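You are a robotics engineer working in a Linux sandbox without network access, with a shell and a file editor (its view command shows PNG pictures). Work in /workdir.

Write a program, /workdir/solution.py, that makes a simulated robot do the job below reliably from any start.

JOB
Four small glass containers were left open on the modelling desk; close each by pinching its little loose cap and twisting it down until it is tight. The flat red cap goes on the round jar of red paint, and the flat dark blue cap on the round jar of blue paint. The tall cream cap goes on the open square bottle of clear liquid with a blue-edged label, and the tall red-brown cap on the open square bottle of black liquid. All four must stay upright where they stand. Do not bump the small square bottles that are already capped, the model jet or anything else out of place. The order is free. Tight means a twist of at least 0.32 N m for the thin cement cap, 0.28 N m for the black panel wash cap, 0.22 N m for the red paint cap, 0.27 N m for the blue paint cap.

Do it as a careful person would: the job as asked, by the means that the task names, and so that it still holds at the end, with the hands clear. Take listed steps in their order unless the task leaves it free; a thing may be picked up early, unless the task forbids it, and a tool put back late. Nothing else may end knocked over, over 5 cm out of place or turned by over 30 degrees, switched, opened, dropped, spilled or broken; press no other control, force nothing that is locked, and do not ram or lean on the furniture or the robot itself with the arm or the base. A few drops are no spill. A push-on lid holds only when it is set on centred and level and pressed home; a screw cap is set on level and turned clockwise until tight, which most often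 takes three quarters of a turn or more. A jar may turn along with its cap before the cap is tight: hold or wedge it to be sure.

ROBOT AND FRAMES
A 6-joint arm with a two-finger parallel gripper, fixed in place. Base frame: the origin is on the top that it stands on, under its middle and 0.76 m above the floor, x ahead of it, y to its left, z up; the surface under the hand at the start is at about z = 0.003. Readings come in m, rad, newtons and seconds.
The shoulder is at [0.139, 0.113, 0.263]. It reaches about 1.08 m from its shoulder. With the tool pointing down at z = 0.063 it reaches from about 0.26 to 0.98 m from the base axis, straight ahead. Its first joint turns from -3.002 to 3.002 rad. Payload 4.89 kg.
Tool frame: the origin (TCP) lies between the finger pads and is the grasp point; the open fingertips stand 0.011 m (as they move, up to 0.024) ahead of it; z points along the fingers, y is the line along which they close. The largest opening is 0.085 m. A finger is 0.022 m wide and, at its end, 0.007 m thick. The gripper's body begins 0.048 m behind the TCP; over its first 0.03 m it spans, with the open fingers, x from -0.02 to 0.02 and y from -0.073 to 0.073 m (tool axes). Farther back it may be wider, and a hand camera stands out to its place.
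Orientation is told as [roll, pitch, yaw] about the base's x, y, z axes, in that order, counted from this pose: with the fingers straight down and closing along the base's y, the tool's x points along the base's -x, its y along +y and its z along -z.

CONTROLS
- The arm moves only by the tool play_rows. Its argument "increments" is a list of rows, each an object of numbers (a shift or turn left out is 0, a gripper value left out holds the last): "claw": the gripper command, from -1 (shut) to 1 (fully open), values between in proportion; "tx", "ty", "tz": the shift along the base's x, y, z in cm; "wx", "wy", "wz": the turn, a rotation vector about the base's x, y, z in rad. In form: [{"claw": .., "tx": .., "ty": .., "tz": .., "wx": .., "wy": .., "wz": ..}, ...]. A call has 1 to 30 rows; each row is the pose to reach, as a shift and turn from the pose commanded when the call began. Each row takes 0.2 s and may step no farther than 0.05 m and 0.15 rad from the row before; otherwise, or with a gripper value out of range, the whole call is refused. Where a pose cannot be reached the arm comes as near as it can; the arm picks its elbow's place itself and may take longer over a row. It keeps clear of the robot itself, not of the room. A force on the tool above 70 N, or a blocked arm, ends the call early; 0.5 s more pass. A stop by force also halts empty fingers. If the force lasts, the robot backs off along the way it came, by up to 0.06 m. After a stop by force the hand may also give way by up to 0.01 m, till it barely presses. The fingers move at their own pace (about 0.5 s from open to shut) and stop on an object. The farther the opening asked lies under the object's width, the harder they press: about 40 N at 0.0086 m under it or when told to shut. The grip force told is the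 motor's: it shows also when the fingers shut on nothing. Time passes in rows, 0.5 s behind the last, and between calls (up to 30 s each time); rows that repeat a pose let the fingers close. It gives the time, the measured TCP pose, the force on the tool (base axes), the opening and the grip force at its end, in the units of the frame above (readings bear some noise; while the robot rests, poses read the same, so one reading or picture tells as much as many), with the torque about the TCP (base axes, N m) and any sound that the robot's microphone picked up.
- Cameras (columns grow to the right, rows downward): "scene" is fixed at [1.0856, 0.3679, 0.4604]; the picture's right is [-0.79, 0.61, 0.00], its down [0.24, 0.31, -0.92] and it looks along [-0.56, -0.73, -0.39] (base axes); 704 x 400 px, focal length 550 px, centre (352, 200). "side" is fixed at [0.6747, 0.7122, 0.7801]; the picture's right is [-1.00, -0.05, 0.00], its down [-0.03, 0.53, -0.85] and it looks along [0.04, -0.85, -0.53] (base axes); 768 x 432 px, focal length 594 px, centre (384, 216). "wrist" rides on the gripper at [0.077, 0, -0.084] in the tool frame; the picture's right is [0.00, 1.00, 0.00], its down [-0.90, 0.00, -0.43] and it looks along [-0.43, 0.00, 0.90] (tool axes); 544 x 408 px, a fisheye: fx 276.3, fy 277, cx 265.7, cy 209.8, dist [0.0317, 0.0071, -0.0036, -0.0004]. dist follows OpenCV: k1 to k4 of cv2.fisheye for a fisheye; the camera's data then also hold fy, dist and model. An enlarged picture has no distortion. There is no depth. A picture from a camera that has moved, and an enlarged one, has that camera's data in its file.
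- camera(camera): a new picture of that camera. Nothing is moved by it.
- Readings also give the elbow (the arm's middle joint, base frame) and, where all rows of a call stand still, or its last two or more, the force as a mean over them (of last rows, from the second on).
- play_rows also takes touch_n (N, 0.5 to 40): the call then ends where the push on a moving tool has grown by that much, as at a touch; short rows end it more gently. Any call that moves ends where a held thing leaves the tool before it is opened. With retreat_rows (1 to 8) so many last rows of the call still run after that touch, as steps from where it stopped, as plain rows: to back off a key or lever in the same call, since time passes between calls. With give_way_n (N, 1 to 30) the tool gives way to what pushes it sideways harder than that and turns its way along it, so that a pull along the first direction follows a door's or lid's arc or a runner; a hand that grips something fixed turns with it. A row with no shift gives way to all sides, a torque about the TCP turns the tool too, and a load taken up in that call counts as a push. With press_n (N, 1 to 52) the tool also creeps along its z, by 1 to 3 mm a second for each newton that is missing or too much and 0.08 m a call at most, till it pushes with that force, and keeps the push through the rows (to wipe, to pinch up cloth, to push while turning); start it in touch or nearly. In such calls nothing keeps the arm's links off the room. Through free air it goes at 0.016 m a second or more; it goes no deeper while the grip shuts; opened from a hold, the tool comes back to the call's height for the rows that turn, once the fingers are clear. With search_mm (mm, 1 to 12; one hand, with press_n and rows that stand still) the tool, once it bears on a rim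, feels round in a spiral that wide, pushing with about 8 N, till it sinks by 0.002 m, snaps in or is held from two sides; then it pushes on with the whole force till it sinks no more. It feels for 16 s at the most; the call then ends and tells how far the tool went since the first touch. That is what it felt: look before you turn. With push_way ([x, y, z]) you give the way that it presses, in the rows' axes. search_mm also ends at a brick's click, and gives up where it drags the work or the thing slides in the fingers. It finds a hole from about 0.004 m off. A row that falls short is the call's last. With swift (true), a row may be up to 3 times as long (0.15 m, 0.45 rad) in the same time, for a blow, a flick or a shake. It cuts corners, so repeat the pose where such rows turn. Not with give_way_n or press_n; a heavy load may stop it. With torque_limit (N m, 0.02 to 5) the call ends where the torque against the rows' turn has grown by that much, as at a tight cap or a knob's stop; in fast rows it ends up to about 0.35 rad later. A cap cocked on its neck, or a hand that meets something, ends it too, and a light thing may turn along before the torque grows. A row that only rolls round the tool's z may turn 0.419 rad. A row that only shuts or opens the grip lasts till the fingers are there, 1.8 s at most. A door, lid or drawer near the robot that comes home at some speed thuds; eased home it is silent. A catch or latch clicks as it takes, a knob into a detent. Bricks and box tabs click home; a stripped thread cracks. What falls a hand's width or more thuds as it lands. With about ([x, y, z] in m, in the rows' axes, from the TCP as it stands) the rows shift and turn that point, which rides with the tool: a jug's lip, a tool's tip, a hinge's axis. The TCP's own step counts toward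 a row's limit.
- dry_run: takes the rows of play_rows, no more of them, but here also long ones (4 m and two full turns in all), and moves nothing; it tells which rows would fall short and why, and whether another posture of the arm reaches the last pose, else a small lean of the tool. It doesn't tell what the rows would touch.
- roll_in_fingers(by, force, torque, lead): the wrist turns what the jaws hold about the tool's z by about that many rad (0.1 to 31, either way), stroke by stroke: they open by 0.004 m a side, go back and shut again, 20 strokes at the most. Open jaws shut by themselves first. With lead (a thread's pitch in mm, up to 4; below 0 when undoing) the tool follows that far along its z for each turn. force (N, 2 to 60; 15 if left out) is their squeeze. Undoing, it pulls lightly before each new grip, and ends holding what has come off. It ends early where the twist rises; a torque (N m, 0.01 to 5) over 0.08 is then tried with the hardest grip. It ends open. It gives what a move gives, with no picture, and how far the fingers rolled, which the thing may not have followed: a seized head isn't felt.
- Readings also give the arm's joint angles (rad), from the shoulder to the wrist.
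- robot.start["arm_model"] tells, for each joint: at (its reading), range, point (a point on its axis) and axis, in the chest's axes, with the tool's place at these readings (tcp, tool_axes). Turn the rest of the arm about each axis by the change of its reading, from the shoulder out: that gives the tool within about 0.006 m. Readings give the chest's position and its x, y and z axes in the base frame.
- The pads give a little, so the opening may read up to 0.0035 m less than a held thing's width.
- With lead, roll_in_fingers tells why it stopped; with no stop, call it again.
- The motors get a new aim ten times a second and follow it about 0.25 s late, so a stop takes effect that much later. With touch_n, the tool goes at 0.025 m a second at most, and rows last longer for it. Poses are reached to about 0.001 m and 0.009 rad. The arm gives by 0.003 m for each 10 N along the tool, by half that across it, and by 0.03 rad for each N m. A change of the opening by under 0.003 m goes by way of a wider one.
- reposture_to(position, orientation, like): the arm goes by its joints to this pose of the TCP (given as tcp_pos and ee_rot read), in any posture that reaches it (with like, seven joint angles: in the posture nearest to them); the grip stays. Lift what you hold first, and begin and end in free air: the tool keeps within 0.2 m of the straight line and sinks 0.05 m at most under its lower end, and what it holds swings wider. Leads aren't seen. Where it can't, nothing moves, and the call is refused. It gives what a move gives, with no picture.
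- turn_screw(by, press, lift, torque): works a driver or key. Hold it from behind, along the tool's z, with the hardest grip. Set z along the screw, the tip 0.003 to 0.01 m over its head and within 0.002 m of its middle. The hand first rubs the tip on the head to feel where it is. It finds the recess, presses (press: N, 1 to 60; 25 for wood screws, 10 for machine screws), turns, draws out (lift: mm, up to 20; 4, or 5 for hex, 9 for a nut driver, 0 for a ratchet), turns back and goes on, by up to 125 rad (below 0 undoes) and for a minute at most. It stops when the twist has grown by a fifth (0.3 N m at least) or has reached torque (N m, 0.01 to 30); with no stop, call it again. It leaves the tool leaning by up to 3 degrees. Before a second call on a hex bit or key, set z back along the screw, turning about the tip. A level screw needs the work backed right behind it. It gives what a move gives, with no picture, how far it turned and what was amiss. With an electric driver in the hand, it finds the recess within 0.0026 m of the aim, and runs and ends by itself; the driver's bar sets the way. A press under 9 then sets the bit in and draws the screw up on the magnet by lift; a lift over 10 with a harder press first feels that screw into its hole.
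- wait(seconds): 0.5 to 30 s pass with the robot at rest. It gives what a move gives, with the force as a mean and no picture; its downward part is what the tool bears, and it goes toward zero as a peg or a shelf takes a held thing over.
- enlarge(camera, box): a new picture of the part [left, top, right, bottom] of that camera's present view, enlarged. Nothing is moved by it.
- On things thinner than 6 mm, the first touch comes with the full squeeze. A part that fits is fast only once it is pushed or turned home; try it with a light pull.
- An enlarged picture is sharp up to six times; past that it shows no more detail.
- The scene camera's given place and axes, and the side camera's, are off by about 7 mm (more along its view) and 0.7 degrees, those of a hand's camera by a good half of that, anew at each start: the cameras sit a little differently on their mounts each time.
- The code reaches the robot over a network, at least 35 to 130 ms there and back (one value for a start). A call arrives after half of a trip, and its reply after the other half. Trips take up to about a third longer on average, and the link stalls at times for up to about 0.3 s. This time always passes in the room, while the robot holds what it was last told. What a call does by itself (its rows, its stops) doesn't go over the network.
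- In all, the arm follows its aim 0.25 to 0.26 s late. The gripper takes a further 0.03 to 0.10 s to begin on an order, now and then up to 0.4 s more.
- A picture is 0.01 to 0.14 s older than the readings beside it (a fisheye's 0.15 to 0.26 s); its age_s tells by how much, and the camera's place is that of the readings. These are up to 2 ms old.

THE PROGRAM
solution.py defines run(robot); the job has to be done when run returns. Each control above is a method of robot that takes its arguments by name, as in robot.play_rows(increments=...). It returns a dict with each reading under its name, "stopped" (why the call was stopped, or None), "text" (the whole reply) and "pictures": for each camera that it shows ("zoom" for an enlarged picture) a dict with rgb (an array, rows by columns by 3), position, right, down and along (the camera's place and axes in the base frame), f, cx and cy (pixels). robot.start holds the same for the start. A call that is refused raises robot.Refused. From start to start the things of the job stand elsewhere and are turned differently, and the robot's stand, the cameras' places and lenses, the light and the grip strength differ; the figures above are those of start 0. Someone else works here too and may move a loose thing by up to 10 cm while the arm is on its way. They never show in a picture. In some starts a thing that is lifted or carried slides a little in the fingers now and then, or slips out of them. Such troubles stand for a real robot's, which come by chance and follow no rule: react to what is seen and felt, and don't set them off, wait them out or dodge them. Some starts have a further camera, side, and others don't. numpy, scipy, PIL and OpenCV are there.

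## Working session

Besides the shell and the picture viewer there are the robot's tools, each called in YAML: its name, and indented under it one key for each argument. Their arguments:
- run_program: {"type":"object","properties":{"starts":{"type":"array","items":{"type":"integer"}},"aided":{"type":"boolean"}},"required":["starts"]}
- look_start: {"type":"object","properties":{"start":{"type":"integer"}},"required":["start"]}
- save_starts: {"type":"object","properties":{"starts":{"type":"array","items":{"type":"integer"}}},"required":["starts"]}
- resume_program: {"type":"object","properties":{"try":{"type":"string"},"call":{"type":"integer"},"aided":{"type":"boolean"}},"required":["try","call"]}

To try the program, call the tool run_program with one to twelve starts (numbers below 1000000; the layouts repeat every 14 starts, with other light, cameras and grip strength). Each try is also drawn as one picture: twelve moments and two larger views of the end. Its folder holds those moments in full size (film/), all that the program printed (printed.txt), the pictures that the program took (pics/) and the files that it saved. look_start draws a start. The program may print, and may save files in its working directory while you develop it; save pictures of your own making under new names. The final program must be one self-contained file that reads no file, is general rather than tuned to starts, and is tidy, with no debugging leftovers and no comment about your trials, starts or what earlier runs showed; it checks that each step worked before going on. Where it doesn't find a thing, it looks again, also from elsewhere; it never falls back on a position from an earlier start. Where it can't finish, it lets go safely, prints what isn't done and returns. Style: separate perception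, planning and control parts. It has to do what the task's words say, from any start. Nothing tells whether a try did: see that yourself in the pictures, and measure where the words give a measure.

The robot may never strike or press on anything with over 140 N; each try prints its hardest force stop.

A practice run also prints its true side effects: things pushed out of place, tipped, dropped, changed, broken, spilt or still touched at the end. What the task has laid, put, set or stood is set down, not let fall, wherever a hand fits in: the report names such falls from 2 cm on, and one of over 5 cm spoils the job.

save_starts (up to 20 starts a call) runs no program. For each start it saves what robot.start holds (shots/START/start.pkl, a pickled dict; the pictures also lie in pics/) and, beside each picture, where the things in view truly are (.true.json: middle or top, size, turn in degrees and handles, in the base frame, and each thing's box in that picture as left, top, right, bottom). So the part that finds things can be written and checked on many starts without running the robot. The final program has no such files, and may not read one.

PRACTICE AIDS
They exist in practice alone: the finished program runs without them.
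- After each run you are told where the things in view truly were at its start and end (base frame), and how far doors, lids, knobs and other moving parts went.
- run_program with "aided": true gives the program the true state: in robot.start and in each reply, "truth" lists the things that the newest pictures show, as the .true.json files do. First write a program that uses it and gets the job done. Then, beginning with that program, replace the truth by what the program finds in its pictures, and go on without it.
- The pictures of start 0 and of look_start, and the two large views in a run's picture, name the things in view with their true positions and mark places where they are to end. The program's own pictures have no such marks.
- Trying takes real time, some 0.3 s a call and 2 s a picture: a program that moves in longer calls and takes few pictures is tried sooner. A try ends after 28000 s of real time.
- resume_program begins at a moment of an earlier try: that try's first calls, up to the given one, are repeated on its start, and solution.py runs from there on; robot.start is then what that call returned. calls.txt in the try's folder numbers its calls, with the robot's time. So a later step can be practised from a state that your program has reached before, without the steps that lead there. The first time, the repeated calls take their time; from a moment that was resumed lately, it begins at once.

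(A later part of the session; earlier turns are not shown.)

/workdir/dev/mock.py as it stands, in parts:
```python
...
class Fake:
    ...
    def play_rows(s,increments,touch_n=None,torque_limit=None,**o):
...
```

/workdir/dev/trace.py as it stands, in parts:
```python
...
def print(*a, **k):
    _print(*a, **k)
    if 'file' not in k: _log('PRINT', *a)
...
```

run_program:
  starts: [107,108,109,110,111,112,113]

```text
start 107: the program ran to its end; ended at 1338 s after 717 calls; force stops 0; side effects: none; picture: runs/037_start107/film.png
truly, at the start (base frame, m): black panel wash middle [0.622, -0.363, 0.028], turned 76.0 degrees; thin cement middle [0.817, -0.407, 0.028], turned -103.0 degrees; red paint jar middle [0.664, -0.475, 0.024], turned 88.0 degrees; blue paint jar middle [0.756, -0.41, 0.024], turned -146.0 degrees; grey panel wash middle [0.6, -0.43, 0.028], turned -150.0 degrees; desk lamp shade middle [0.395, -0.19, 0.283], turned to 0.0 degrees (shut 0.0, open 45.0); pipette middle [0.449, -0.443, 0.031], turned 107.0 degrees; pipette middle [0.444, -0.444, 0.039], turned 135.0 degrees; pipette middle [0.442, -0.469, 0.036], turned -92.0 degrees; pipette middle [0.449, -0.461, 0.036], turned -90.0 degrees; pipette middle [0.445, -0.45, 0.027], turned -93.0 degrees; grey panel wash cap middle [0.6, -0.43, 0.056], turned -150.0 degrees; pipette middle [0.453, -0.481, 0.033], turned -89.0 degrees; pipette middle [0.45, -0.466, 0.027], turned -91.0 degrees; pipette middle [0.444, -0.472, 0.029], turned -96.0 degrees; pipette middle [0.442, -0.444, 0.02], turned -92.0 degrees
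truly, at the end (base frame, m): black panel wash middle [0.621, -0.36, 0.028], turned 79.0 degrees; thin cement middle [0.814, -0.406, 0.028], turned -102.0 degrees; red paint jar middle [0.663, -0.473, 0.024], turned 78.0 degrees; blue paint jar middle [0.754, -0.407, 0.024], turned -162.0 degrees; grey panel wash middle [0.6, -0.43, 0.028], turned -150.0 degrees; model jet middle [0.686, -0.159, 0.075], turned -150.0 degrees; starboard wing middle [0.69, -0.298, 0.072], turned 18.0 degrees; port wing middle [0.567, -0.087, 0.072], turned -138.0 degrees; missile pylon middle [0.72, -0.105, 0.031], turned -136.0 degrees; port wheel middle [0.613, -0.144, 0.035], turned -150.0 degrees; turntable plate middle [0.697, -0.162, 0.02], turned to 0.0 degrees (shut 0.0, open 360.0); paint turntable middle [0.697, -0.162, 0.009], turned 180.0 degrees; work mat middle [0.679, -0.148, 0.004], turned 180.0 degrees; starboard tailplane middle [0.589, -0.296, 0.061], turned to 0.0 degrees (shut 0.0, open 16.0); port tailplane middle [0.519, -0.177, 0.061], turned to 0.0 degrees (shut 0.0, open 16.0); cockpit canopy middle [0.64, -0.044, 0.012], turned 172.0 degrees
truly, parts that move: desk lamp shade turns from 0 (shut) to 45 (open) degrees: 0 at the start, 0 to 0 on the way, 0 at the end; port tailplane turns from 0 (shut) to 16 (open) degrees: 0 at the start, 0 to 0 on the way, 0 at the end; starboard tailplane turns from 0 (shut) to 16 (open) degrees: 0 at the start, 0 to 0 on the way, 0 at the end; turntable plate turns from 0 (shut) to 360 (open) degrees: -0 at the start, -0 to -0 on the way, 0 at the end; port wing spar turns from 48 (shut) to 0 (open) degrees: 0 at the start, 0 to 0 on the way, 0 at the end; airbrush trigger slides from 0 (shut) to 3 (open) mm: -0 at the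 start, -0 to -0 on the way, -0 at the end; speaker key slides from 0 (shut) to 2 (open) mm: -0 at the start, -0 to -0 on the way, -0 at the end
red paint jar: closed and tight
blue paint jar: closed and tight
black panel wash: closed and tight
thin cement: closed and tight

start 108: the program ran to its end; ended at 1274 s after 662 calls; force stops 0; side effects: none; picture: runs/037_start108/film.png
truly, at the start (base frame, m): black panel wash middle [0.792, -0.352, 0.028], turned -20.0 degrees; thin cement middle [0.78, -0.475, 0.028], turned 166.0 degrees; red paint jar middle [0.698, -0.412, 0.024], turned -85.0 degrees; blue paint jar middle [0.874, -0.366, 0.024], turned 173.0 degrees; grey panel wash middle [0.6, -0.43, 0.028], turned -150.0 degrees; desk lamp shade middle [0.395, -0.19, 0.283], turned to 0.0 degrees (shut 0.0, open 45.0); pipette middle [0.444, -0.444, 0.039], turned 135.0 degrees; desk lamp arm middle [0.204, -0.402, 0.309], turned to 0.0 degrees (shut 0.0, open 75.0); pipette middle [0.449, -0.443, 0.031], turned 107.0 degrees; pipette middle [0.449, -0.461, 0.036], turned -90.0 degrees; pipette middle [0.442, -0.469, 0.036], turned -92.0 degrees; pipette middle [0.445, -0.45, 0.027], turned -93.0 degrees; pipette middle [0.444, -0.457, 0.026], turned -93.0 degrees; pipette middle [0.453, -0.481, 0.033], turned -89.0 degrees; pipette middle [0.442, -0.444, 0.02], turned -92.0 degrees; pipette middle [0.45, -0.466, 0.027], turned -91.0 degrees
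truly, at the end (base frame, m): black panel wash middle [0.79, -0.35, 0.028], turned -17.0 degrees; thin cement middle [0.776, -0.472, 0.028], turned 173.0 degrees; red paint jar middle [0.695, -0.406, 0.024], turned -95.0 degrees; blue paint jar middle [0.875, -0.367, 0.024], turned 154.0 degrees; grey panel wash middle [0.6, -0.43, 0.028], turned -150.0 degrees; model jet middle [0.686, -0.159, 0.075], turned -150.0 degrees; port wing middle [0.567, -0.087, 0.072], turned -138.0 degrees; starboard wing middle [0.69, -0.298, 0.072], turned 18.0 degrees; missile pylon middle [0.72, -0.105, 0.031], turned -136.0 degrees; port wheel middle [0.613, -0.144, 0.035], turned -150.0 degrees; turntable plate middle [0.697, -0.162, 0.02], turned to -0.0 degrees (shut 0.0, open 360.0); paint turntable middle [0.697, -0.162, 0.009], turned 180.0 degrees; work mat middle [0.679, -0.148, 0.004], turned 180.0 degrees; port tailplane middle [0.519, -0.177, 0.061], turned to 0.0 degrees (shut 0.0, open 16.0); starboard tailplane middle [0.589, -0.296, 0.061], turned to 0.0 degrees (shut 0.0, open 16.0); cockpit canopy middle [0.64, -0.044, 0.012], turned 172.0 degrees
truly, parts that move: desk lamp shade turns from 0 (shut) to 45 (open) degrees: 0 at the start, 0 to 0 on the way, 0 at the end; desk lamp arm turns from 0 (shut) to 75 (open) degrees: 0 at the start, 0 to 0 on the way, 0 at the end; port tailplane turns from 0 (shut) to 16 (open) degrees: 0 at the start, 0 to 0 on the way, 0 at the end; starboard tailplane turns from 0 (shut) to 16 (open) degrees: 0 at the start, 0 to 0 on the way, 0 at the end; turntable plate turns from 0 (shut) to 360 (open) degrees: -0 at the start, -0 to -0 on the way, -0 at the end; port wing spar turns from 48 (shut) to 0 (open) degrees: 0 at the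 start, 0 to 0 on the way, 0 at the end; airbrush trigger slides from 0 (shut) to 3 (open) mm: -0 at the start, -0 to -0 on the way, -0 at the end; speaker key slides from 0 (shut) to 2 (open) mm: -0 at the start, -0 to -0 on the way, -0 at the end
red paint jar: closed and tight
blue paint jar: closed and tight
black panel wash: closed and tight
thin cement: closed and tight

start 109: the program ran to its end; ended at 1283 s after 605 calls; force stops 0; side effects: none; picture: runs/037_start109/film.png
truly, at the start (base frame, m): black panel wash middle [0.792, -0.356, 0.028], turned -176.0 degrees; thin cement middle [0.659, -0.44, 0.028], turned -3.0 degrees; red paint jar middle [0.615, -0.368, 0.024], turned -30.0 degrees; blue paint jar middle [0.89, -0.33, 0.024], turned 180.0 degrees; grey panel wash middle [0.6, -0.43, 0.028], turned -150.0 degrees; pipette middle [0.442, -0.469, 0.036], turned -92.0 degrees; pipette middle [0.449, -0.443, 0.031], turned 107.0 degrees; pipette middle [0.449, -0.461, 0.036], turned -90.0 degrees; pipette middle [0.444, -0.444, 0.039], turned 135.0 degrees; pipette middle [0.453, -0.481, 0.033], turned -89.0 degrees; pipette middle [0.445, -0.45, 0.027], turned -93.0 degrees; pipette middle [0.444, -0.472, 0.029], turned -96.0 degrees; pipette middle [0.45, -0.466, 0.027], turned -91.0 degrees; pipette middle [0.442, -0.487, 0.029], turned -97.0 degrees; pipette middle [0.444, -0.457, 0.026], turned -93.0 degrees; paint stirrer middle [0.536, -0.528, 0.056], turned 180.0 degrees
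truly, at the end (base frame, m): black panel wash middle [0.785, -0.349, 0.028], turned -166.0 degrees; thin cement middle [0.657, -0.439, 0.028], turned 0.0 degrees; red paint jar middle [0.614, -0.368, 0.024], turned -42.0 degrees; blue paint jar middle [0.889, -0.328, 0.024], turned 162.0 degrees; grey panel wash middle [0.6, -0.43, 0.028], turned -150.0 degrees; model jet middle [0.686, -0.159, 0.075], turned -150.0 degrees; port wing middle [0.567, -0.087, 0.072], turned -138.0 degrees; starboard wing middle [0.69, -0.298, 0.072], turned 18.0 degrees; missile pylon middle [0.72, -0.105, 0.031], turned -136.0 degrees; port wheel middle [0.613, -0.144, 0.035], turned -150.0 degrees; turntable plate middle [0.697, -0.162, 0.02], turned to -0.0 degrees (shut 0.0, open 360.0); paint turntable middle [0.697, -0.162, 0.009], turned 180.0 degrees; work mat middle [0.679, -0.148, 0.004], turned 180.0 degrees; port tailplane middle [0.519, -0.177, 0.061], turned to 0.0 degrees (shut 0.0, open 16.0); starboard tailplane middle [0.589, -0.296, 0.061], turned to 0.0 degrees (shut 0.0, open 16.0); cockpit canopy middle [0.64, -0.044, 0.012], turned 172.0 degrees
truly, parts that move: desk lamp shade turns from 0 (shut) to 45 (open) degrees: 0 at the start, 0 to 0 on the way, 0 at the end; port tailplane turns from 0 (shut) to 16 (open) degrees: 0 at the start, 0 to 0 on the way, 0 at the end; starboard tailplane turns from 0 (shut) to 16 (open) degrees: 0 at the start, 0 to 0 on the way, 0 at the end; turntable plate turns from 0 (shut) to 360 (open) degrees: -0 at the start, -0 to -0 on the way, -0 at the end; port wing spar turns from 48 (shut) to 0 (open) degrees: 0 at the start, 0 to 0 on the way, 0 at the end; speaker key slides from 0 (shut) to 2 (open) mm: -0 at the start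, -0 to -0 on the way, -0 at the end; airbrush trigger slides from 0 (shut) to 3 (open) mm: -0 at the start, -0 to -0 on the way, -0 at the end; starboard wing spar turns from 48 (shut) to 0 (open) degrees: 0 at the start, 0 to 0 on the way, 0 at the end
red paint jar: closed and tight
blue paint jar: closed and tight
black panel wash: closed and tight
thin cement: closed and tight

start 110: the program ran to its end; ended at 1224 s after 637 calls; force stops 0; side effects: none; picture: runs/037_start110/film.png
truly, at the start (base frame, m): black panel wash middle [0.774, -0.375, 0.028], turned 13.0 degrees; thin cement middle [0.628, -0.357, 0.028], turned 154.0 degrees; red paint jar middle [0.748, -0.455, 0.024], turned 73.0 degrees; blue paint jar middle [0.89, -0.33, 0.024], turned 180.0 degrees; grey panel wash middle [0.6, -0.43, 0.028], turned -150.0 degrees; starboard tailplane middle [0.589, -0.296, 0.061], turned to 0.0 degrees (shut 0.0, open 16.0); desk lamp shade middle [0.395, -0.19, 0.283], turned to 0.0 degrees (shut 0.0, open 45.0); model jet middle [0.686, -0.16, 0.075], turned -150.0 degrees; port tailplane middle [0.519, -0.177, 0.061], turned to 0.0 degrees (shut 0.0, open 16.0); starboard wing middle [0.69, -0.299, 0.072], turned 18.0 degrees; port wing middle [0.567, -0.087, 0.072], turned -138.0 degrees; turntable plate middle [0.697, -0.162, 0.02], turned to -0.0 degrees (shut 0.0, open 360.0); grey panel wash cap middle [0.6, -0.43, 0.056], turned -150.0 degrees; paint turntable middle [0.697, -0.162, 0.009], turned 180.0 degrees; work mat middle [0.679, -0.148, 0.004], turned 180.0 degrees; missile pylon middle [0.72, -0.105, 0.031], turned -136.0 degrees
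truly, at the end (base frame, m): black panel wash middle [0.773, -0.376, 0.028], turned 16.0 degrees; thin cement middle [0.627, -0.355, 0.028], turned 156.0 degrees; red paint jar middle [0.745, -0.453, 0.024], turned 64.0 degrees; blue paint jar middle [0.891, -0.331, 0.024], turned 163.0 degrees; grey panel wash middle [0.6, -0.43, 0.028], turned -150.0 degrees; model jet middle [0.686, -0.16, 0.075], turned -150.0 degrees; port wing middle [0.567, -0.087, 0.072], turned -138.0 degrees; starboard wing middle [0.69, -0.299, 0.072], turned 18.0 degrees; missile pylon middle [0.72, -0.105, 0.031], turned -136.0 degrees; turntable plate middle [0.697, -0.162, 0.02], turned to -0.0 degrees (shut 0.0, open 360.0); paint turntable middle [0.697, -0.162, 0.009], turned 180.0 degrees; work mat middle [0.679, -0.148, 0.004], turned 180.0 degrees; port tailplane middle [0.519, -0.177, 0.061], turned to 0.0 degrees (shut 0.0, open 16.0); starboard tailplane middle [0.589, -0.296, 0.061], turned to 0.0 degrees (shut 0.0, open 16.0); cockpit canopy middle [0.64, -0.045, 0.012], turned 172.0 degrees; desk lamp shade middle [0.395, -0.19, 0.283], turned to 0.0 degrees (shut 0.0, open 45.0)
truly, parts that move: starboard tailplane turns from 0 (shut) to 16 (open) degrees: 0 at the start, 0 to 0 on the way, 0 at the end; desk lamp shade turns from 0 (shut) to 45 (open) degrees: 0 at the start, 0 to 0 on the way, 0 at the end; port tailplane turns from 0 (shut) to 16 (open) degrees: 0 at the start, 0 to 0 on the way, 0 at the end; turntable plate turns from 0 (shut) to 360 (open) degrees: -0 at the start, -0 to -0 on the way, -0 at the end; port wing spar turns from 48 (shut) to 0 (open) degrees: 0 at the start, 0 to 0 on the way, 0 at the end; speaker key slides from 0 (shut) to 2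 (open) mm: -0 at the start, -0 to -0 on the way, -0 at the end; airbrush trigger slides from 0 (shut) to 3 (open) mm: -0 at the start, -0 to -0 on the way, -0 at the end; starboard wing spar turns from 48 (shut) to 0 (open) degrees: 0 at the start, 0 to 0 on the way, 0 at the end
red paint jar: closed and tight
blue paint jar: closed and tight
black panel wash: closed and tight
thin cement: closed and tight

start 111: the program ran to its end; ended at 1333 s after 678 calls; force stops 0; side effects: none; picture: runs/037_start111/film.png
truly, at the start (base frame, m): black panel wash middle [0.8, 0.261, 0.028], turned -167.0 degrees; thin cement middle [0.842, 0.203, 0.028], turned -175.0 degrees; red paint jar middle [0.658, 0.091, 0.024], turned -23.0 degrees; blue paint jar middle [0.863, 0.396, 0.024], turned -135.0 degrees; grey panel wash middle [0.728, 0.12, 0.028], turned -105.0 degrees; desk lamp shade middle [0.413, 0.145, 0.283], turned to 0.0 degrees (shut 0.0, open 45.0); desk lamp arm middle [0.429, -0.14, 0.309], turned to 0.0 degrees (shut 0.0, open 75.0); sponge middle [0.286, -0.004, 0.019]; lid middle [0.273, 0.142, 0.009], turned -136.0 degrees; masking marker middle [0.294, 0.191, 0.009], turned -135.0 degrees; sanding block middle [0.382, 0.064, 0.011], turned -45.0 degrees
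truly, at the end (base frame, m): black panel wash middle [0.798, 0.259, 0.028], turned -164.0 degrees; thin cement middle [0.838, 0.2, 0.028], turned -169.0 degrees; red paint jar middle [0.656, 0.09, 0.024], turned -36.0 degrees; blue paint jar middle [0.862, 0.396, 0.024], turned -153.0 degrees; grey panel wash middle [0.728, 0.12, 0.028], turned -105.0 degrees; model jet middle [0.598, 0.372, 0.075], turned -105.0 degrees; port wing middle [0.462, 0.339, 0.072], turned -93.0 degrees; starboard wing middle [0.699, 0.277, 0.072], turned 63.0 degrees; port wheel middle [0.535, 0.332, 0.035], turned -105.0 degrees; missile pylon middle [0.583, 0.435, 0.031], turned -91.0 degrees; turntable plate middle [0.607, 0.378, 0.02], turned to -0.0 degrees (shut 0.0, open 360.0); port tailplane middle [0.492, 0.242, 0.061], turned to 0.0 degrees (shut 0.0, open 16.0); paint turntable middle [0.607, 0.378, 0.009], turned -135.0 degrees; work mat middle [0.585, 0.375, 0.004], turned -135.0 degrees; starboard tailplane middle [0.626, 0.207, 0.061], turned to 0.0 degrees (shut 0.0, open 16.0); desk lamp shade middle [0.413, 0.145, 0.283], turned to 0.0 degrees (shut 0.0, open 45.0)
truly, parts that move: desk lamp shade turns from 0 (shut) to 45 (open) degrees: 0 at the start, 0 to 0 on the way, 0 at the end; desk lamp arm turns from 0 (shut) to 75 (open) degrees: 0 at the start, 0 to 0 on the way, 0 at the end; port tailplane turns from 0 (shut) to 16 (open) degrees: 0 at the start, 0 to 0 on the way, 0 at the end; starboard tailplane turns from 0 (shut) to 16 (open) degrees: 0 at the start, 0 to 0 on the way, 0 at the end; turntable plate turns from 0 (shut) to 360 (open) degrees: -0 at the start, -0 to -0 on the way, -0 at the end; port wing spar turns from 48 (shut) to 0 (open)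 degrees: 0 at the start, 0 to 0 on the way, 0 at the end; airbrush trigger slides from 0 (shut) to 3 (open) mm: -0 at the start, -0 to -0 on the way, -0 at the end; starboard wing spar turns from 48 (shut) to 0 (open) degrees: 0 at the start, 0 to 0 on the way, 0 at the end
red paint jar: closed and tight
blue paint jar: closed and tight
black panel wash: closed and tight
thin cement: closed and tight

start 112: the program ran to its end; ended at 4953 s after 2264 calls; force stops 0; side effects: blue paint was pushed out of place; picture: runs/037_start112/film.png
truly, at the start (base frame, m): black panel wash middle [0.828, -0.458, 0.028], turned -56.0 degrees; thin cement middle [0.811, -0.384, 0.028], turned 128.0 degrees; red paint jar middle [0.694, -0.382, 0.024], turned 23.0 degrees; blue paint jar middle [0.89, -0.33, 0.024], turned 180.0 degrees; grey panel wash middle [0.6, -0.43, 0.028], turned -150.0 degrees; port wing middle [0.567, -0.087, 0.072], turned -138.0 degrees; cockpit canopy middle [0.64, -0.044, 0.012], turned 172.0 degrees; port wheel middle [0.613, -0.144, 0.035], turned -150.0 degrees; missile pylon middle [0.72, -0.105, 0.031], turned -136.0 degrees; model jet middle [0.686, -0.159, 0.075], turned -150.0 degrees; port tailplane middle [0.519, -0.177, 0.061], turned to 0.0 degrees (shut 0.0, open 16.0); red paint cap middle [0.8, -0.04, 0.012], turned 180.0 degrees; desk lamp shade middle [0.395, -0.19, 0.283], turned to 0.0 degrees (shut 0.0, open 45.0); work mat middle [0.679, -0.148, 0.004], turned 180.0 degrees; turntable plate middle [0.697, -0.162, 0.02], turned to -0.0 degrees (shut 0.0, open 360.0); paint turntable middle [0.697, -0.162, 0.009], turned -180.0 degrees
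truly, at the end (base frame, m): black panel wash middle [0.828, -0.454, 0.028], turned -53.0 degrees; thin cement middle [0.808, -0.38, 0.028], turned 132.0 degrees; red paint jar middle [0.692, -0.379, 0.024], turned 10.0 degrees; blue paint jar middle [0.844, -0.215, 0.026], turned 100.0 degrees; grey panel wash middle [0.6, -0.43, 0.028], turned -150.0 degrees; model jet middle [0.686, -0.159, 0.075], turned -150.0 degrees; port wing middle [0.567, -0.087, 0.072], turned -138.0 degrees; starboard wing middle [0.69, -0.298, 0.072], turned 18.0 degrees; port wheel middle [0.613, -0.144, 0.035], turned -150.0 degrees; missile pylon middle [0.72, -0.105, 0.031], turned -136.0 degrees; turntable plate middle [0.697, -0.162, 0.02], turned to 0.0 degrees (shut 0.0, open 360.0); paint turntable middle [0.697, -0.162, 0.009], turned -180.0 degrees; port tailplane middle [0.519, -0.177, 0.061], turned to 0.0 degrees (shut 0.0, open 16.0); work mat middle [0.679, -0.148, 0.004], turned -180.0 degrees; starboard tailplane middle [0.589, -0.296, 0.061], turned to 0.0 degrees (shut 0.0, open 16.0); desk lamp shade middle [0.395, -0.19, 0.283], turned to 0.0 degrees (shut 0.0, open 45.0)
truly, parts that move: port tailplane turns from 0 (shut) to 16 (open) degrees: 0 at the start, 0 to 0 on the way, 0 at the end; desk lamp shade turns from 0 (shut) to 45 (open) degrees: 0 at the start, 0 to 0 on the way, 0 at the end; turntable plate turns from 0 (shut) to 360 (open) degrees: -0 at the start, -0 to -0 on the way, 0 at the end; starboard tailplane turns from 0 (shut) to 16 (open) degrees: 0 at the start, 0 to 0 on the way, 0 at the end; port wing spar turns from 48 (shut) to 0 (open) degrees: 0 at the start, 0 to 0 on the way, 0 at the end; airbrush trigger slides from 0 (shut)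 to 3 (open) mm: -0 at the start, -0 to -0 on the way, -0 at the end; speaker key slides from 0 (shut) to 2 (open) mm: -0 at the start, -0 to -0 on the way, -0 at the end; desk lamp arm turns from 0 (shut) to 75 (open) degrees: 0 at the start, 0 to 0 on the way, 0 at the end
blue paint jar: there was nothing to bear on
blue paint jar: the blue paint jar can't be found
blue paint jar: the blue paint jar can't be found
blue paint jar: the blue paint jar can't be found
blue paint jar: the blue paint jar can't be found
blue paint jar: the blue paint jar can't be found
blue paint jar: the blue paint jar can't be found
blue paint jar: the blue paint jar can't be found
blue paint jar: the blue paint jar can't be found
blue paint jar: the blue paint jar can't be found
blue paint jar: the blue paint jar can't be found
blue paint jar: the blue paint jar can't be found
red paint jar: closed and tight
blue paint jar: not done (the blue paint jar can't be found)
black panel wash: closed and tight
thin cement: closed and tight

start 113: the program ran to its end; ended at 1429 s after 761 calls; force stops 1, the hardest at 72 N; side effects: none; picture: runs/037_start113/film.png
truly, at the start (base frame, m): black panel wash middle [0.772, -0.445, 0.028], turned -167.0 degrees; thin cement middle [0.698, -0.439, 0.028], turned -98.0 degrees; red paint jar middle [0.66, -0.354, 0.024], turned 23.0 degrees; blue paint jar middle [0.834, -0.456, 0.024], turned -48.0 degrees; grey panel wash middle [0.6, -0.43, 0.028], turned -150.0 degrees; desk lamp arm middle [0.204, -0.402, 0.309], turned to 0.0 degrees (shut 0.0, open 75.0); desk lamp shade middle [0.395, -0.19, 0.283], turned to 0.0 degrees (shut 0.0, open 45.0); desk lamp plug middle [0.04, -0.574, 0.155], turned -180.0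 degrees; paint dish middle [0.3, -0.43, 0.013], turned 180.0 degrees; desk lamp key middle [0.2, -0.543, 0.012], slid to -0.0 (shut 0.0, open 0.002); pipette middle [0.444, -0.444, 0.039], turned 135.0 degrees; pipette middle [0.449, -0.461, 0.036], turned -90.0 degrees; pipette middle [0.442, -0.487, 0.029], turned -97.0 degrees; pipette middle [0.453, -0.481, 0.033], turned -89.0 degrees; pipette middle [0.444, -0.457, 0.026], turned -93.0 degrees; parts tray middle [0.245, -0.33, 0.012], turned 180.0 degrees
truly, at the end (base frame, m): black panel wash middle [0.772, -0.441, 0.028], turned -160.0 degrees; thin cement middle [0.696, -0.432, 0.028], turned -94.0 degrees; red paint jar middle [0.662, -0.356, 0.024], turned 12.0 degrees; blue paint jar middle [0.836, -0.455, 0.024], turned -69.0 degrees; grey panel wash middle [0.6, -0.43, 0.028], turned -150.0 degrees; model jet middle [0.686, -0.159, 0.075], turned -150.0 degrees; port wing middle [0.567, -0.087, 0.072], turned -138.0 degrees; starboard wing middle [0.69, -0.298, 0.072], turned 18.0 degrees; missile pylon middle [0.72, -0.105, 0.031], turned -136.0 degrees; port wheel middle [0.613, -0.144, 0.035], turned -150.0 degrees; turntable plate middle [0.697, -0.162, 0.02], turned to -0.0 degrees (shut 0.0, open 360.0); paint turntable middle [0.697, -0.162, 0.009], turned -180.0 degrees; work mat middle [0.679, -0.148, 0.004], turned -180.0 degrees; port tailplane middle [0.519, -0.177, 0.061], turned to 0.0 degrees (shut 0.0, open 16.0); starboard tailplane middle [0.589, -0.296, 0.061], turned to 0.0 degrees (shut 0.0, open 16.0); cockpit canopy middle [0.64, -0.044, 0.012], turned 173.0 degrees
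truly, parts that move: desk lamp arm turns from 0 (shut) to 75 (open) degrees: 0 at the start, 0 to 0 on the way, 0 at the end; desk lamp shade turns from 0 (shut) to 45 (open) degrees: 0 at the start, 0 to 0 on the way, 0 at the end; desk lamp key slides from 0 (shut) to 2 (open) mm: -0 at the start, -0 to -0 on the way, -0 at the end; port tailplane turns from 0 (shut) to 16 (open) degrees: 0 at the start, 0 to 0 on the way, 0 at the end; starboard tailplane turns from 0 (shut) to 16 (open) degrees: 0 at the start, 0 to 0 on the way, 0 at the end; turntable plate turns from 0 (shut) to 360 (open) degrees: -0 at the start, -0 to -0 on the way, -0 at the end; port wing spar turns from 48 (shut) to 0 (open) degrees: 0 at the start, 0 to 0 on the way, 0 at the end; speaker key slides from 0 (shut) to 2 (open) mm: -0 at the start, -0 to -0 on the way, -0 at the end
red paint jar: closed and tight
blue paint jar: closed and tight
black panel wash: closed and tight
thin cement: closed and tight
```

```bash
cd /workdir; n=$(grep -n "nothing to bear" runs/037_start112/trace.txt | head -1 | cut -d: -f1); sed -n "$((n-32)),$((n+45))p" runs/037_start112/trace.txt | cut -c1-190
```

```text
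[528 1057]     twist p [ 829.2 -452.6   77.4] roll 55 F [-1.1  0.1  1.9] w 0.0269 stopped in row 10: the torque grew by the amount a
[528 1057]   slid [-0.1 -1.3  0. ]
[528 1057]   gap 0.1 [ 829.2 -456.2   43.4]
[529 1059]     set_opening p [ 828.8 -452.6   77. ] roll 55 F [ 0.1  0.3 -0.5] w 0.0357 
[535 1066]     set_opening p [ 826.  -454.9   77.6] roll -5 F [ 0.5 -0.1 -0.4] w 0.027 
[536 1068]     press p [ 825.9 -454.9   77.5] roll -5 F [-0.3  0.4 19. ] w 0.027 
[537 1070]     press p [ 825.9 -454.9   77.5] roll -5 F [-2.1  1.2 21.9] w 0.027 
[538 1071]     twist p [ 826.1 -455.    77.5] roll -4 F [-0.4  0.5  3.1] w 0.027 stopped in row 2: the torque grew by the amount as
[540 1073]   slid [0.5 0.1 0.5]
[540 1073]   gap 0.1 [ 829.8 -454.7   43.4]
[541 1074]     set_opening p [ 826.8 -452.9   79. ] roll -4 F [ 0.4 -0.4 -0.5] w 0.0349 
[549 1090] fit black panel wash cap 3 [ 828.9 -453.8   44.4] match 0.71 err None
[549 1090]   gap 1.1 [ 828.9 -453.8   44.4]
[550 1094]     set_opening p [ 787.1 -454.8  180.4] roll 137 F [-0.7  0.4 -0.1] w 0.0001 
[554 1102] down yaw 250 pitch 0 bank -2 sweep 20 hold [ 0.   0.  24.2] cost 1.10
[555 1104]     _follow p [ 828.5 -453.7   93.1] roll 71 F [-0.8 -0.3  0.6] w 0.0001 stopped in row 10: the force on the tool changed b
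[555 1104]   touch [ 829.2 -453.9   68.9] above aim 4.6
[556 1108]     press p [ 828.4 -453.5   92.1] roll 71 F [-3.9  2.4 60.9] w 0.0001 
[557 1109]     press p [ 828.4 -453.4   92.3] roll 71 F [ 1.4 -0.1 53.2] w 0.0001 
[558 1111]     press p [ 828.5 -453.4   92.2] roll 71 F [-2.3  1.9 63.4] w 0.0001 
[559 1112]     press p [ 828.3 -453.3   92.2] roll 71 F [-0.2  0.7 61.4] w 0.0001 
[560 1113]     twist p [ 828.9 -453.5   92.9] roll 83 F [0.2 0.8 5.7] w 0.0001 stopped in row 3: the torque grew by the amount as
[564 1117] glance black panel wash cap [-0.7  1.1  0. ] match 0.58 err None
[564 1117]   gap 1.1 [ 828.3 -452.7   44.4]
[565 1124]     set_opening p [ 826.6 -452.4  168.8] roll 83 F [-0.5 -0.3  0.1] w 0.0389 
[571 1131] glance blue paint cap [ 1.4 -0.8  0. ] match 0.64 err None
[572 1135] down yaw 315 pitch -8 bank 0 sweep 0 hold [ 0.6  0.  28.1] cost 0.99
[573 1136]     set_opening p [ 847.5 -217.4   32. ] roll 21 F [ 0.4  0.3 -0.6] w 0.0304 
[581 1146] glance blue paint jar [-0.   0.5  0. ] match 0.67 err None
[586 1154] down yaw 35 pitch -8 bank 0 sweep 130 hold [ 0.7 -0.  27.8] cost 0.66
[587 1154] glance blue paint jar [0.  0.6 0. ] match 0.62 err None
[592 1160] down yaw 35 pitch -8 bank 0 sweep 130 hold [ 0.7 -0.  27.8] cost 0.66
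[593 1163] PRINT blue paint jar: there was nothing to bear on
[601 1178] fit blue paint jar 3 [ 878.1 -313.2   -2.6] match 0.07 err None
[601 1178]   rejected
[613 1201] fit blue paint jar 3 [ 779.8 -526.7   13.2] match 0.28 err None
[613 1201]   rejected
[619 1238] fit blue paint jar 3 [ 839.1 -504.9    2.8] match 0.12 err None
[619 1238]   rejected
[625 1252] fit blue paint jar 3 [ 931.5 -263.    -0.9] match 0.18 err None
[625 1252]   rejected
[631 1276] fit blue paint jar 3 [ 908.4 -500.7    1.7] match 0.14 err None
[631 1276]   rejected
[702 1409] fit blue paint jar 3 [ 650.8 -528.3    9.3] match 0.27 err None
[702 1409]   rejected
[708 1435] fit blue paint jar 3 [ 780.6 -528.    10.4] match 0.27 err None
[708 1435]   rejected
[714 1448] fit blue paint jar 3 [ 807.  -377.3   13.6] match 0.29 err None
[714 1448]   rejected
[714 1448] PRINT blue paint jar: the blue paint jar can't be found
[719 1462]     _follow p [ 843.7 -213.8   61.9] roll 21 F [ 0.  -0.3  0.4] w 0.03 stopped in row 17: the force on the tool changed b
[720 1463]     set_opening p [ 843.7 -213.8   61.8] roll 21 F [ 0.1 -0.3  0.5] w 0.039 
[728 1478] fit blue paint cap 3 [ 844.4 -213.6   40.6] match 0.63 err None
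[734 1495] fit blue paint jar 3 [ 650.6 -528.7    8.5] match 0.27 err None
[734 1495]   rejected
[740 1520] fit blue paint jar 3 [ 780.8 -527.8    9.9] match 0.27 err None
[740 1520]   rejected
[746 1533] fit blue paint jar 3 [ 806.3 -377.8   13.6] match 0.29 err None
[746 1533]   rejected
[759 1570] fit blue paint jar 3 [ 650.8 -528.3    8.7] match 0.30 err None
[759 1570]   rejected
[765 1595] fit blue paint jar 3 [ 780.8 -528.3    8.8] match 0.26 err None
[765 1595]   rejected
[771 1608] fit blue paint jar 3 [ 599.1 -427.4   13.6] match 0.29 err None
[771 1608]   rejected
[777 1621] fit blue paint jar 3 [ 806.2 -379.7    6. ] match 0.26 err None
[777 1621]   rejected
[848 1755] fit blue paint jar 3 [ 780.5 -528.2    9.3] match 0.27 err None
[848 1755]   rejected
[854 1771] fit blue paint jar 3 [ 650.7 -528.3    9. ] match 0.27 err None
[854 1771]   rejected
[854 1771] PRINT blue paint jar: the blue paint jar can't be found
[860 1786] fit blue paint cap 3 [ 844.2 -213.8   41.1] match 0.62 err None
[866 1815] fit blue paint jar 3 [ 780.7 -528.1    9.9] match 0.27 err None
[866 1815]   rejected
[872 1828] fit blue paint jar 3 [ 650.6 -528.    10.1] match 0.27 err None
[872 1828]   rejected
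[878 1842] fit blue paint jar 3 [ 806.4 -377.7   13.6] match 0.28 err None
```

View /workdir/runs/037_start112/film.png

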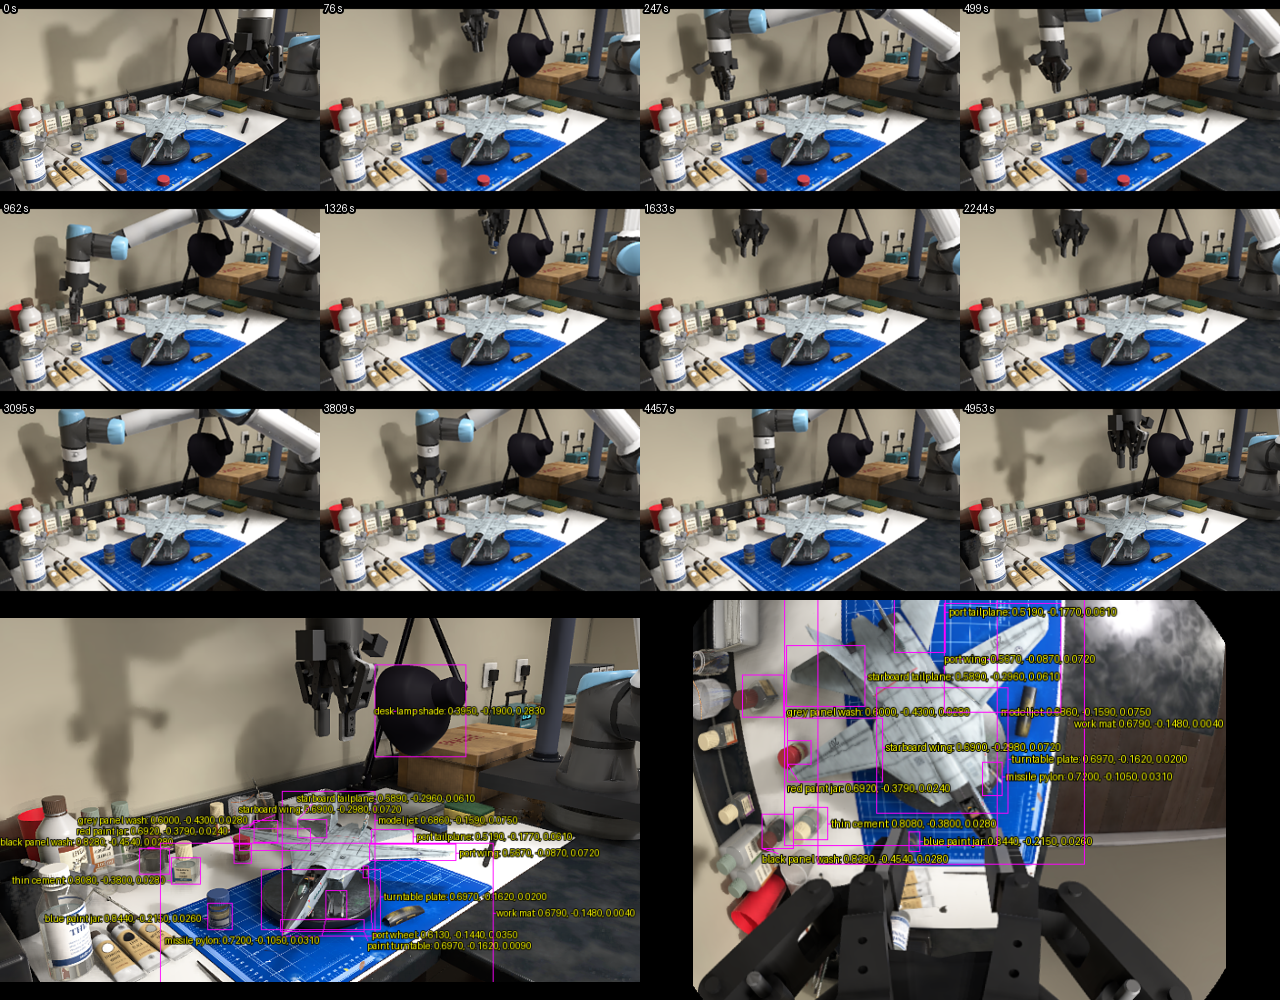

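```bash
cd /workdir && grep -n "^59[1-5]\b\|^ *59[1-5]\b" runs/037_start112/calls.txt | cut -c1-400; ls runs/037_start112/pics | wc -l; grep -h "touch \[" runs/0{28,29,37}_start*/trace.txt | awk '{print $NF}' | sort -n | awk '{printf "%s ", $1}' | head -c 3000; echo; ls runs/037_start112/pics | sed -n '1,400p' | tr '\n' ' ' | head -c 600
```

```text
591:591 1158.5 s play_rows
592:592 1159.5 s play_rows
593:593 1163.4 s play_rows
594:594 1165.2 s play_rows
595:595 1166.8 s play_rows
1820
3.3 3.5 3.5 3.6 3.6 3.6 3.7 3.8 3.8 3.8 3.9 4.0 4.0 4.1 4.1 4.1 4.1 4.2 4.2 4.2 4.2 4.2 4.3 4.3 4.3 4.3 4.3 4.3 4.3 4.3 4.3 4.4 4.4 4.4 4.4 4.4 4.4 4.5 4.5 4.5 4.5 4.5 4.6 4.6 4.6 4.6 4.6 4.6 4.6 4.6 4.7 4.7 4.7 4.7 4.7 4.7 4.7 4.7 4.8 4.8 4.8 4.8 4.8 4.8 4.8 4.8 4.8 4.9 4.9 4.9 4.9 4.9 4.9 4.9 4.9 4.9 4.9 4.9 4.9 4.9 4.9 5.0 5.0 5.0 5.0 5.0 5.0 5.1 5.1 5.1 5.1 5.1 5.1 5.1 5.1 5.2 5.2 5.2 5.2 5.3 5.3 5.3 5.3 5.3 5.4 5.4 5.4 5.4 5.4 5.5 5.5 5.5 5.6 5.7 5.8 5.8 5.9 6.0 6.0 6.0 6.1 6.1 6.3 6.3 6.3 6.5 6.7 6.8 6.9 6.9 7.1 7.1 7.2 7.3 7.4 7.5 7.6 7.7 7.8 8.0 8.1 8.1 8.2 8.2 8.2 8.3 8.4 8.4 8.5 9.1 9.2 9.4 9.4 9.4 9.5 9.5 9.5 9.7 9.7 9.8 9.8 10.0 10.0 10.1 10.1 10.2 10.2 10.3 10.4 10.4 10.6 10.9 10.9 10.9 11.0 11.0 12.0 12.2 12.4 12.5 12.7 12.7 12.7 12.9 13.1 13.1 13.1 13.1 13.2 13.2 13.2 13.3 13.3 13.4 13.5 13.6 13.7 13.9 13.9 14.0 14.3 14.7 14.8 14.9 15.1 15.7 
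000_scene.json 000_scene.png 000_side.json 000_side.png 000_wrist.json 000_wrist.png 006_scene.json 006_scene.png 007_wrist.json 007_wrist.png 008_side.json 008_side.png 011_scene.json 011_scene.png 012_wrist.json 012_wrist.png 013_side.json 013_side.png 016_wrist.json 016_wrist.png 018_wrist.json 018_wrist.png 020_wrist.json 020_wrist.png 023_wrist.json 023_wrist.png 025_wrist.json 025_wrist.png 027_wrist.json 027_wrist.png 030_wrist.json 030_wrist.png 034_wrist.json 034_wrist.png 036_wrist.json 036_wrist.png 039_wrist.json 039_wrist.png 041_wrist.json 041_wrist.png 043_wrist.json 043_wrist.p
```

```bash
cd /workdir && cp solution.py tmp/sol_037.py && cat > solution.py <<'EOF'
import numpy as np
def run(robot):
    def show(tag, r):
        print(tag, r['tcp_pos'], r['ee_rot'], r['force'], r['width'], r.get('stopped'))
        for t in robot.camera(camera='scene').get('truth', []):
            if 'blue' in t['name']: print('   ', t['name'], t['centre'], t['foot_top_z'])
    show('start', robot.start)
    for k in range(9):
        r = robot.play_rows(increments=[dict(tz=-0.15), dict(tz=-0.3), dict(tz=-0.3)], touch_n=4)
        show('step %d' % k, r)
        if r['force'][2] > 25: break
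EOF
```

```text
(no output)
```

resume_program:
  try: "037_start112"
  call: 592
  aided: true

```text
start 112: the program ran to its end; ended at 1172 s after 19 calls; force stops 0; side effects: blue paint/cap is still touched; picture: runs/038_start112/film.png
truly, at the start (base frame, m): black panel wash middle [0.828, -0.458, 0.028], turned -56.0 degrees; thin cement middle [0.811, -0.384, 0.028], turned 128.0 degrees; red paint jar middle [0.694, -0.382, 0.024], turned 23.0 degrees; blue paint jar middle [0.89, -0.33, 0.024], turned 180.0 degrees; grey panel wash middle [0.6, -0.43, 0.028], turned -150.0 degrees; port wing middle [0.567, -0.087, 0.072], turned -138.0 degrees; cockpit canopy middle [0.64, -0.044, 0.012], turned 172.0 degrees; port wheel middle [0.613, -0.144, 0.035], turned -150.0 degrees; missile pylon middle [0.72, -0.105, 0.031], turned -136.0 degrees; model jet middle [0.686, -0.159, 0.075], turned -150.0 degrees; port tailplane middle [0.519, -0.177, 0.061], turned to 0.0 degrees (shut 0.0, open 16.0); red paint cap middle [0.8, -0.04, 0.012], turned 180.0 degrees; desk lamp shade middle [0.395, -0.19, 0.283], turned to 0.0 degrees (shut 0.0, open 45.0); work mat middle [0.679, -0.148, 0.004], turned 180.0 degrees; turntable plate middle [0.697, -0.162, 0.02], turned to -0.0 degrees (shut 0.0, open 360.0); paint turntable middle [0.697, -0.162, 0.009], turned -180.0 degrees
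truly, at the end (base frame, m): black panel wash middle [0.828, -0.454, 0.028], turned -53.0 degrees; thin cement middle [0.808, -0.38, 0.028], turned 132.0 degrees; red paint jar middle [0.692, -0.379, 0.024], turned 10.0 degrees; blue paint jar middle [0.89, -0.33, 0.025], turned -180.0 degrees; grey panel wash middle [0.6, -0.43, 0.028], turned -150.0 degrees; blue paint cap middle [0.89, -0.329, 0.046], turned -95.0 degrees; airbrush stand middle [0.967, -0.35, 0.039], turned -180.0 degrees; lid middle [0.938, -0.288, 0.016], turned 11.0 degrees; thin cement cap middle [0.808, -0.38, 0.056], turned 165.0 degrees; mixing cup middle [0.895, -0.423, 0.028], turned 180.0 degrees; lid middle [0.966, -0.289, 0.016], turned 7.0 degrees; airbrush trigger middle [0.986, -0.347, 0.1], slid to -0.0 (shut 0.0, open 0.003); airbrush middle [1.004, -0.337, 0.089], turned -151.0 degrees; grey oil tube middle [0.928, -0.236, 0.01], turned 11.0 degrees; lid middle [0.994, -0.284, 0.016], turned 4.0 degrees; black oil tube middle [0.959, -0.237, 0.01], turned 7.0 degrees
truly, parts that move: port tailplane turns from 0 (shut) to 16 (open) degrees: 0 at the start, 0 to 0 on the way, 0 at the end; desk lamp shade turns from 0 (shut) to 45 (open) degrees: 0 at the start, 0 to 0 on the way, 0 at the end; turntable plate turns from 0 (shut) to 360 (open) degrees: -0 at the start, -0 to -0 on the way, 0 at the end; starboard tailplane turns from 0 (shut) to 16 (open) degrees: 0 at the start, 0 to 0 on the way, 0 at the end; airbrush trigger slides from 0 (shut) to 3 (open) mm: -0 at the start, -0 to -0 on the way, -0 at the end
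start [0.8874, -0.332, 0.0803] [0.0, -0.133, 0.604] [-0.3, -0.7, 0.1] 0.0298 None
    blue paint jar [0.89, -0.33, 0.024] [0.003, 0.045]
    blue paint cap [0.89, -0.33, 0.067] [0.059, 0.074]
step 0 [0.8872, -0.3309, 0.0769] [-0.001, -0.134, 0.604] [-0.1, 0.6, 0.4] 0.0298 None
    blue paint jar [0.89, -0.33, 0.024] [0.003, 0.045]
    blue paint cap [0.89, -0.329, 0.063] [0.056, 0.071]
step 1 [0.887, -0.3308, 0.0742] [0.0, -0.132, 0.604] [-0.1, -0.1, 0.2] 0.0298 None
    blue paint jar [0.89, -0.33, 0.024] [0.003, 0.045]
    blue paint cap [0.89, -0.329, 0.061] [0.053, 0.068]
step 2 [0.8872, -0.3311, 0.0707] [0.0, -0.132, 0.604] [0.2, -0.3, -0.8] 0.0298 None
    blue paint jar [0.89, -0.33, 0.024] [0.003, 0.045]
    blue paint cap [0.89, -0.329, 0.057] [0.05, 0.065]
step 3 [0.8873, -0.331, 0.0688] [-0.002, -0.132, 0.604] [-0.9, -0.4, 0.4] 0.0298 None
    blue paint jar [0.89, -0.33, 0.024] [0.003, 0.045]
    blue paint cap [0.89, -0.329, 0.056] [0.048, 0.063]
step 4 [0.8874, -0.331, 0.0653] [-0.002, -0.132, 0.604] [-0.2, -0.8, 0.9] 0.0298 None
    blue paint jar [0.89, -0.33, 0.024] [0.003, 0.045]
    blue paint cap [0.89, -0.329, 0.052] [0.044, 0.059]
step 5 [0.8874, -0.3312, 0.0628] [-0.002, -0.132, 0.604] [0.1, 0.3, -0.8] 0.0298 None
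    blue paint jar [0.89, -0.33, 0.024] [0.003, 0.045]
    blue paint cap [0.89, -0.329, 0.049] [0.042, 0.057]
step 6 [0.8877, -0.3311, 0.0598] [0.0, -0.135, 0.604] [0.2, 0.3, -0.3] 0.0298 stopped in row 3: the force on the tool changed by as much as was asked; the commanded pose now lies on the row's line, as far along as the tool got
    blue paint jar [0.889, -0.33, 0.025] [0.003, 0.047]
    blue paint cap [0.89, -0.329, 0.046] [0.039, 0.054]
step 7 [0.8878, -0.3312, 0.0598] [0.0, -0.133, 0.604] [0.1, -0.1, 0.5] 0.0298 stopped in row 3: the force on the tool changed by as much as was asked; the commanded pose now lies on the row's line, as far along as the tool got
    blue paint jar [0.889, -0.33, 0.025] [0.003, 0.047]
    blue paint cap [0.89, -0.329, 0.047] [0.039, 0.054]
step 8 [0.888, -0.3313, 0.0598] [0.0, -0.133, 0.604] [0.2, 0.7, 1.6] 0.0298 stopped in row 3: the force on the tool changed by as much as was asked; the commanded pose now lies on the row's line, as far along as the tool got
    blue paint jar [0.89, -0.33, 0.025] [0.003, 0.047]
    blue paint cap [0.89, -0.329, 0.046] [0.039, 0.054]
```

```bash
cd /workdir && cp tmp/sol_037.py solution.py; grep -n "HARD\|force on the tool ex\|stopped" runs/037_start113/trace.txt | grep -v "torque grew\|changed b" | cut -c1-200 | head; n=$(grep -n "HARD" runs/037_start113/trace.txt | tail -1 | cut -d: -f1); sed -n "$((n-12)),$((n+25))p" runs/037_start113/trace.txt | cut -c1-170
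```

```text
213:[454 859]     press p [ 700.3 -435.5   92.9] roll -44 F [-0.3  0.5  7.4] w 0.0 stopped in row 4: the force on the tool passed itssed: invalid option -- '1'
Usage: sed [OPTION]... {script-only-if-no-other-script} [input-file]...

  -n, --quiet, --silent
                 suppress automatic printing of pattern space
      --debug
                 annotate program execution
  -e script, --expression=script
                 add the script to the commands to be executed
  -f script-file, --file=script-file
                 add the contents of script-file to the commands to be executed
  --follow-symlinks
                 follow symlinks when processing in place
  -i[SUFFIX], --in-place[=SUFFIX]
                 edit files in place (makes backup if SUFFIX supplied)
  -l N, --line-length=N
                 specify the desired line-wrap length for the 'l' command
  --posix
                 disable all GNU extensions.
  -E, -r, --regexp-extended
                 use extended regular expressions in the script
                 (for portability use POSIX -E).
  -s, --separate
                 consider files as separate rather than as a single,
                 continuous long stream.
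      --sandbox
                 operate in sandbox mode (disable e/r/w commands).
  -u, --unbuffered
                 load minimal amounts of data from the input files and flush
                 the output buffers more often
  -z, --null-data
                 separate lines by NUL characters
      --help     display this help and exit
      --version  output version information and exit

If no -e, --expression, -f, or --file option is given, then the first
non-option argument is taken as the sed script to interpret.  All
remaining arguments are names of input files; if no input files are
specified, then the standard input is read.

GNU sed home page: <https://www.gnu.org/software/sed/>.
General help using GNU software: <https://www.gnu.org/gethelp/>.
```

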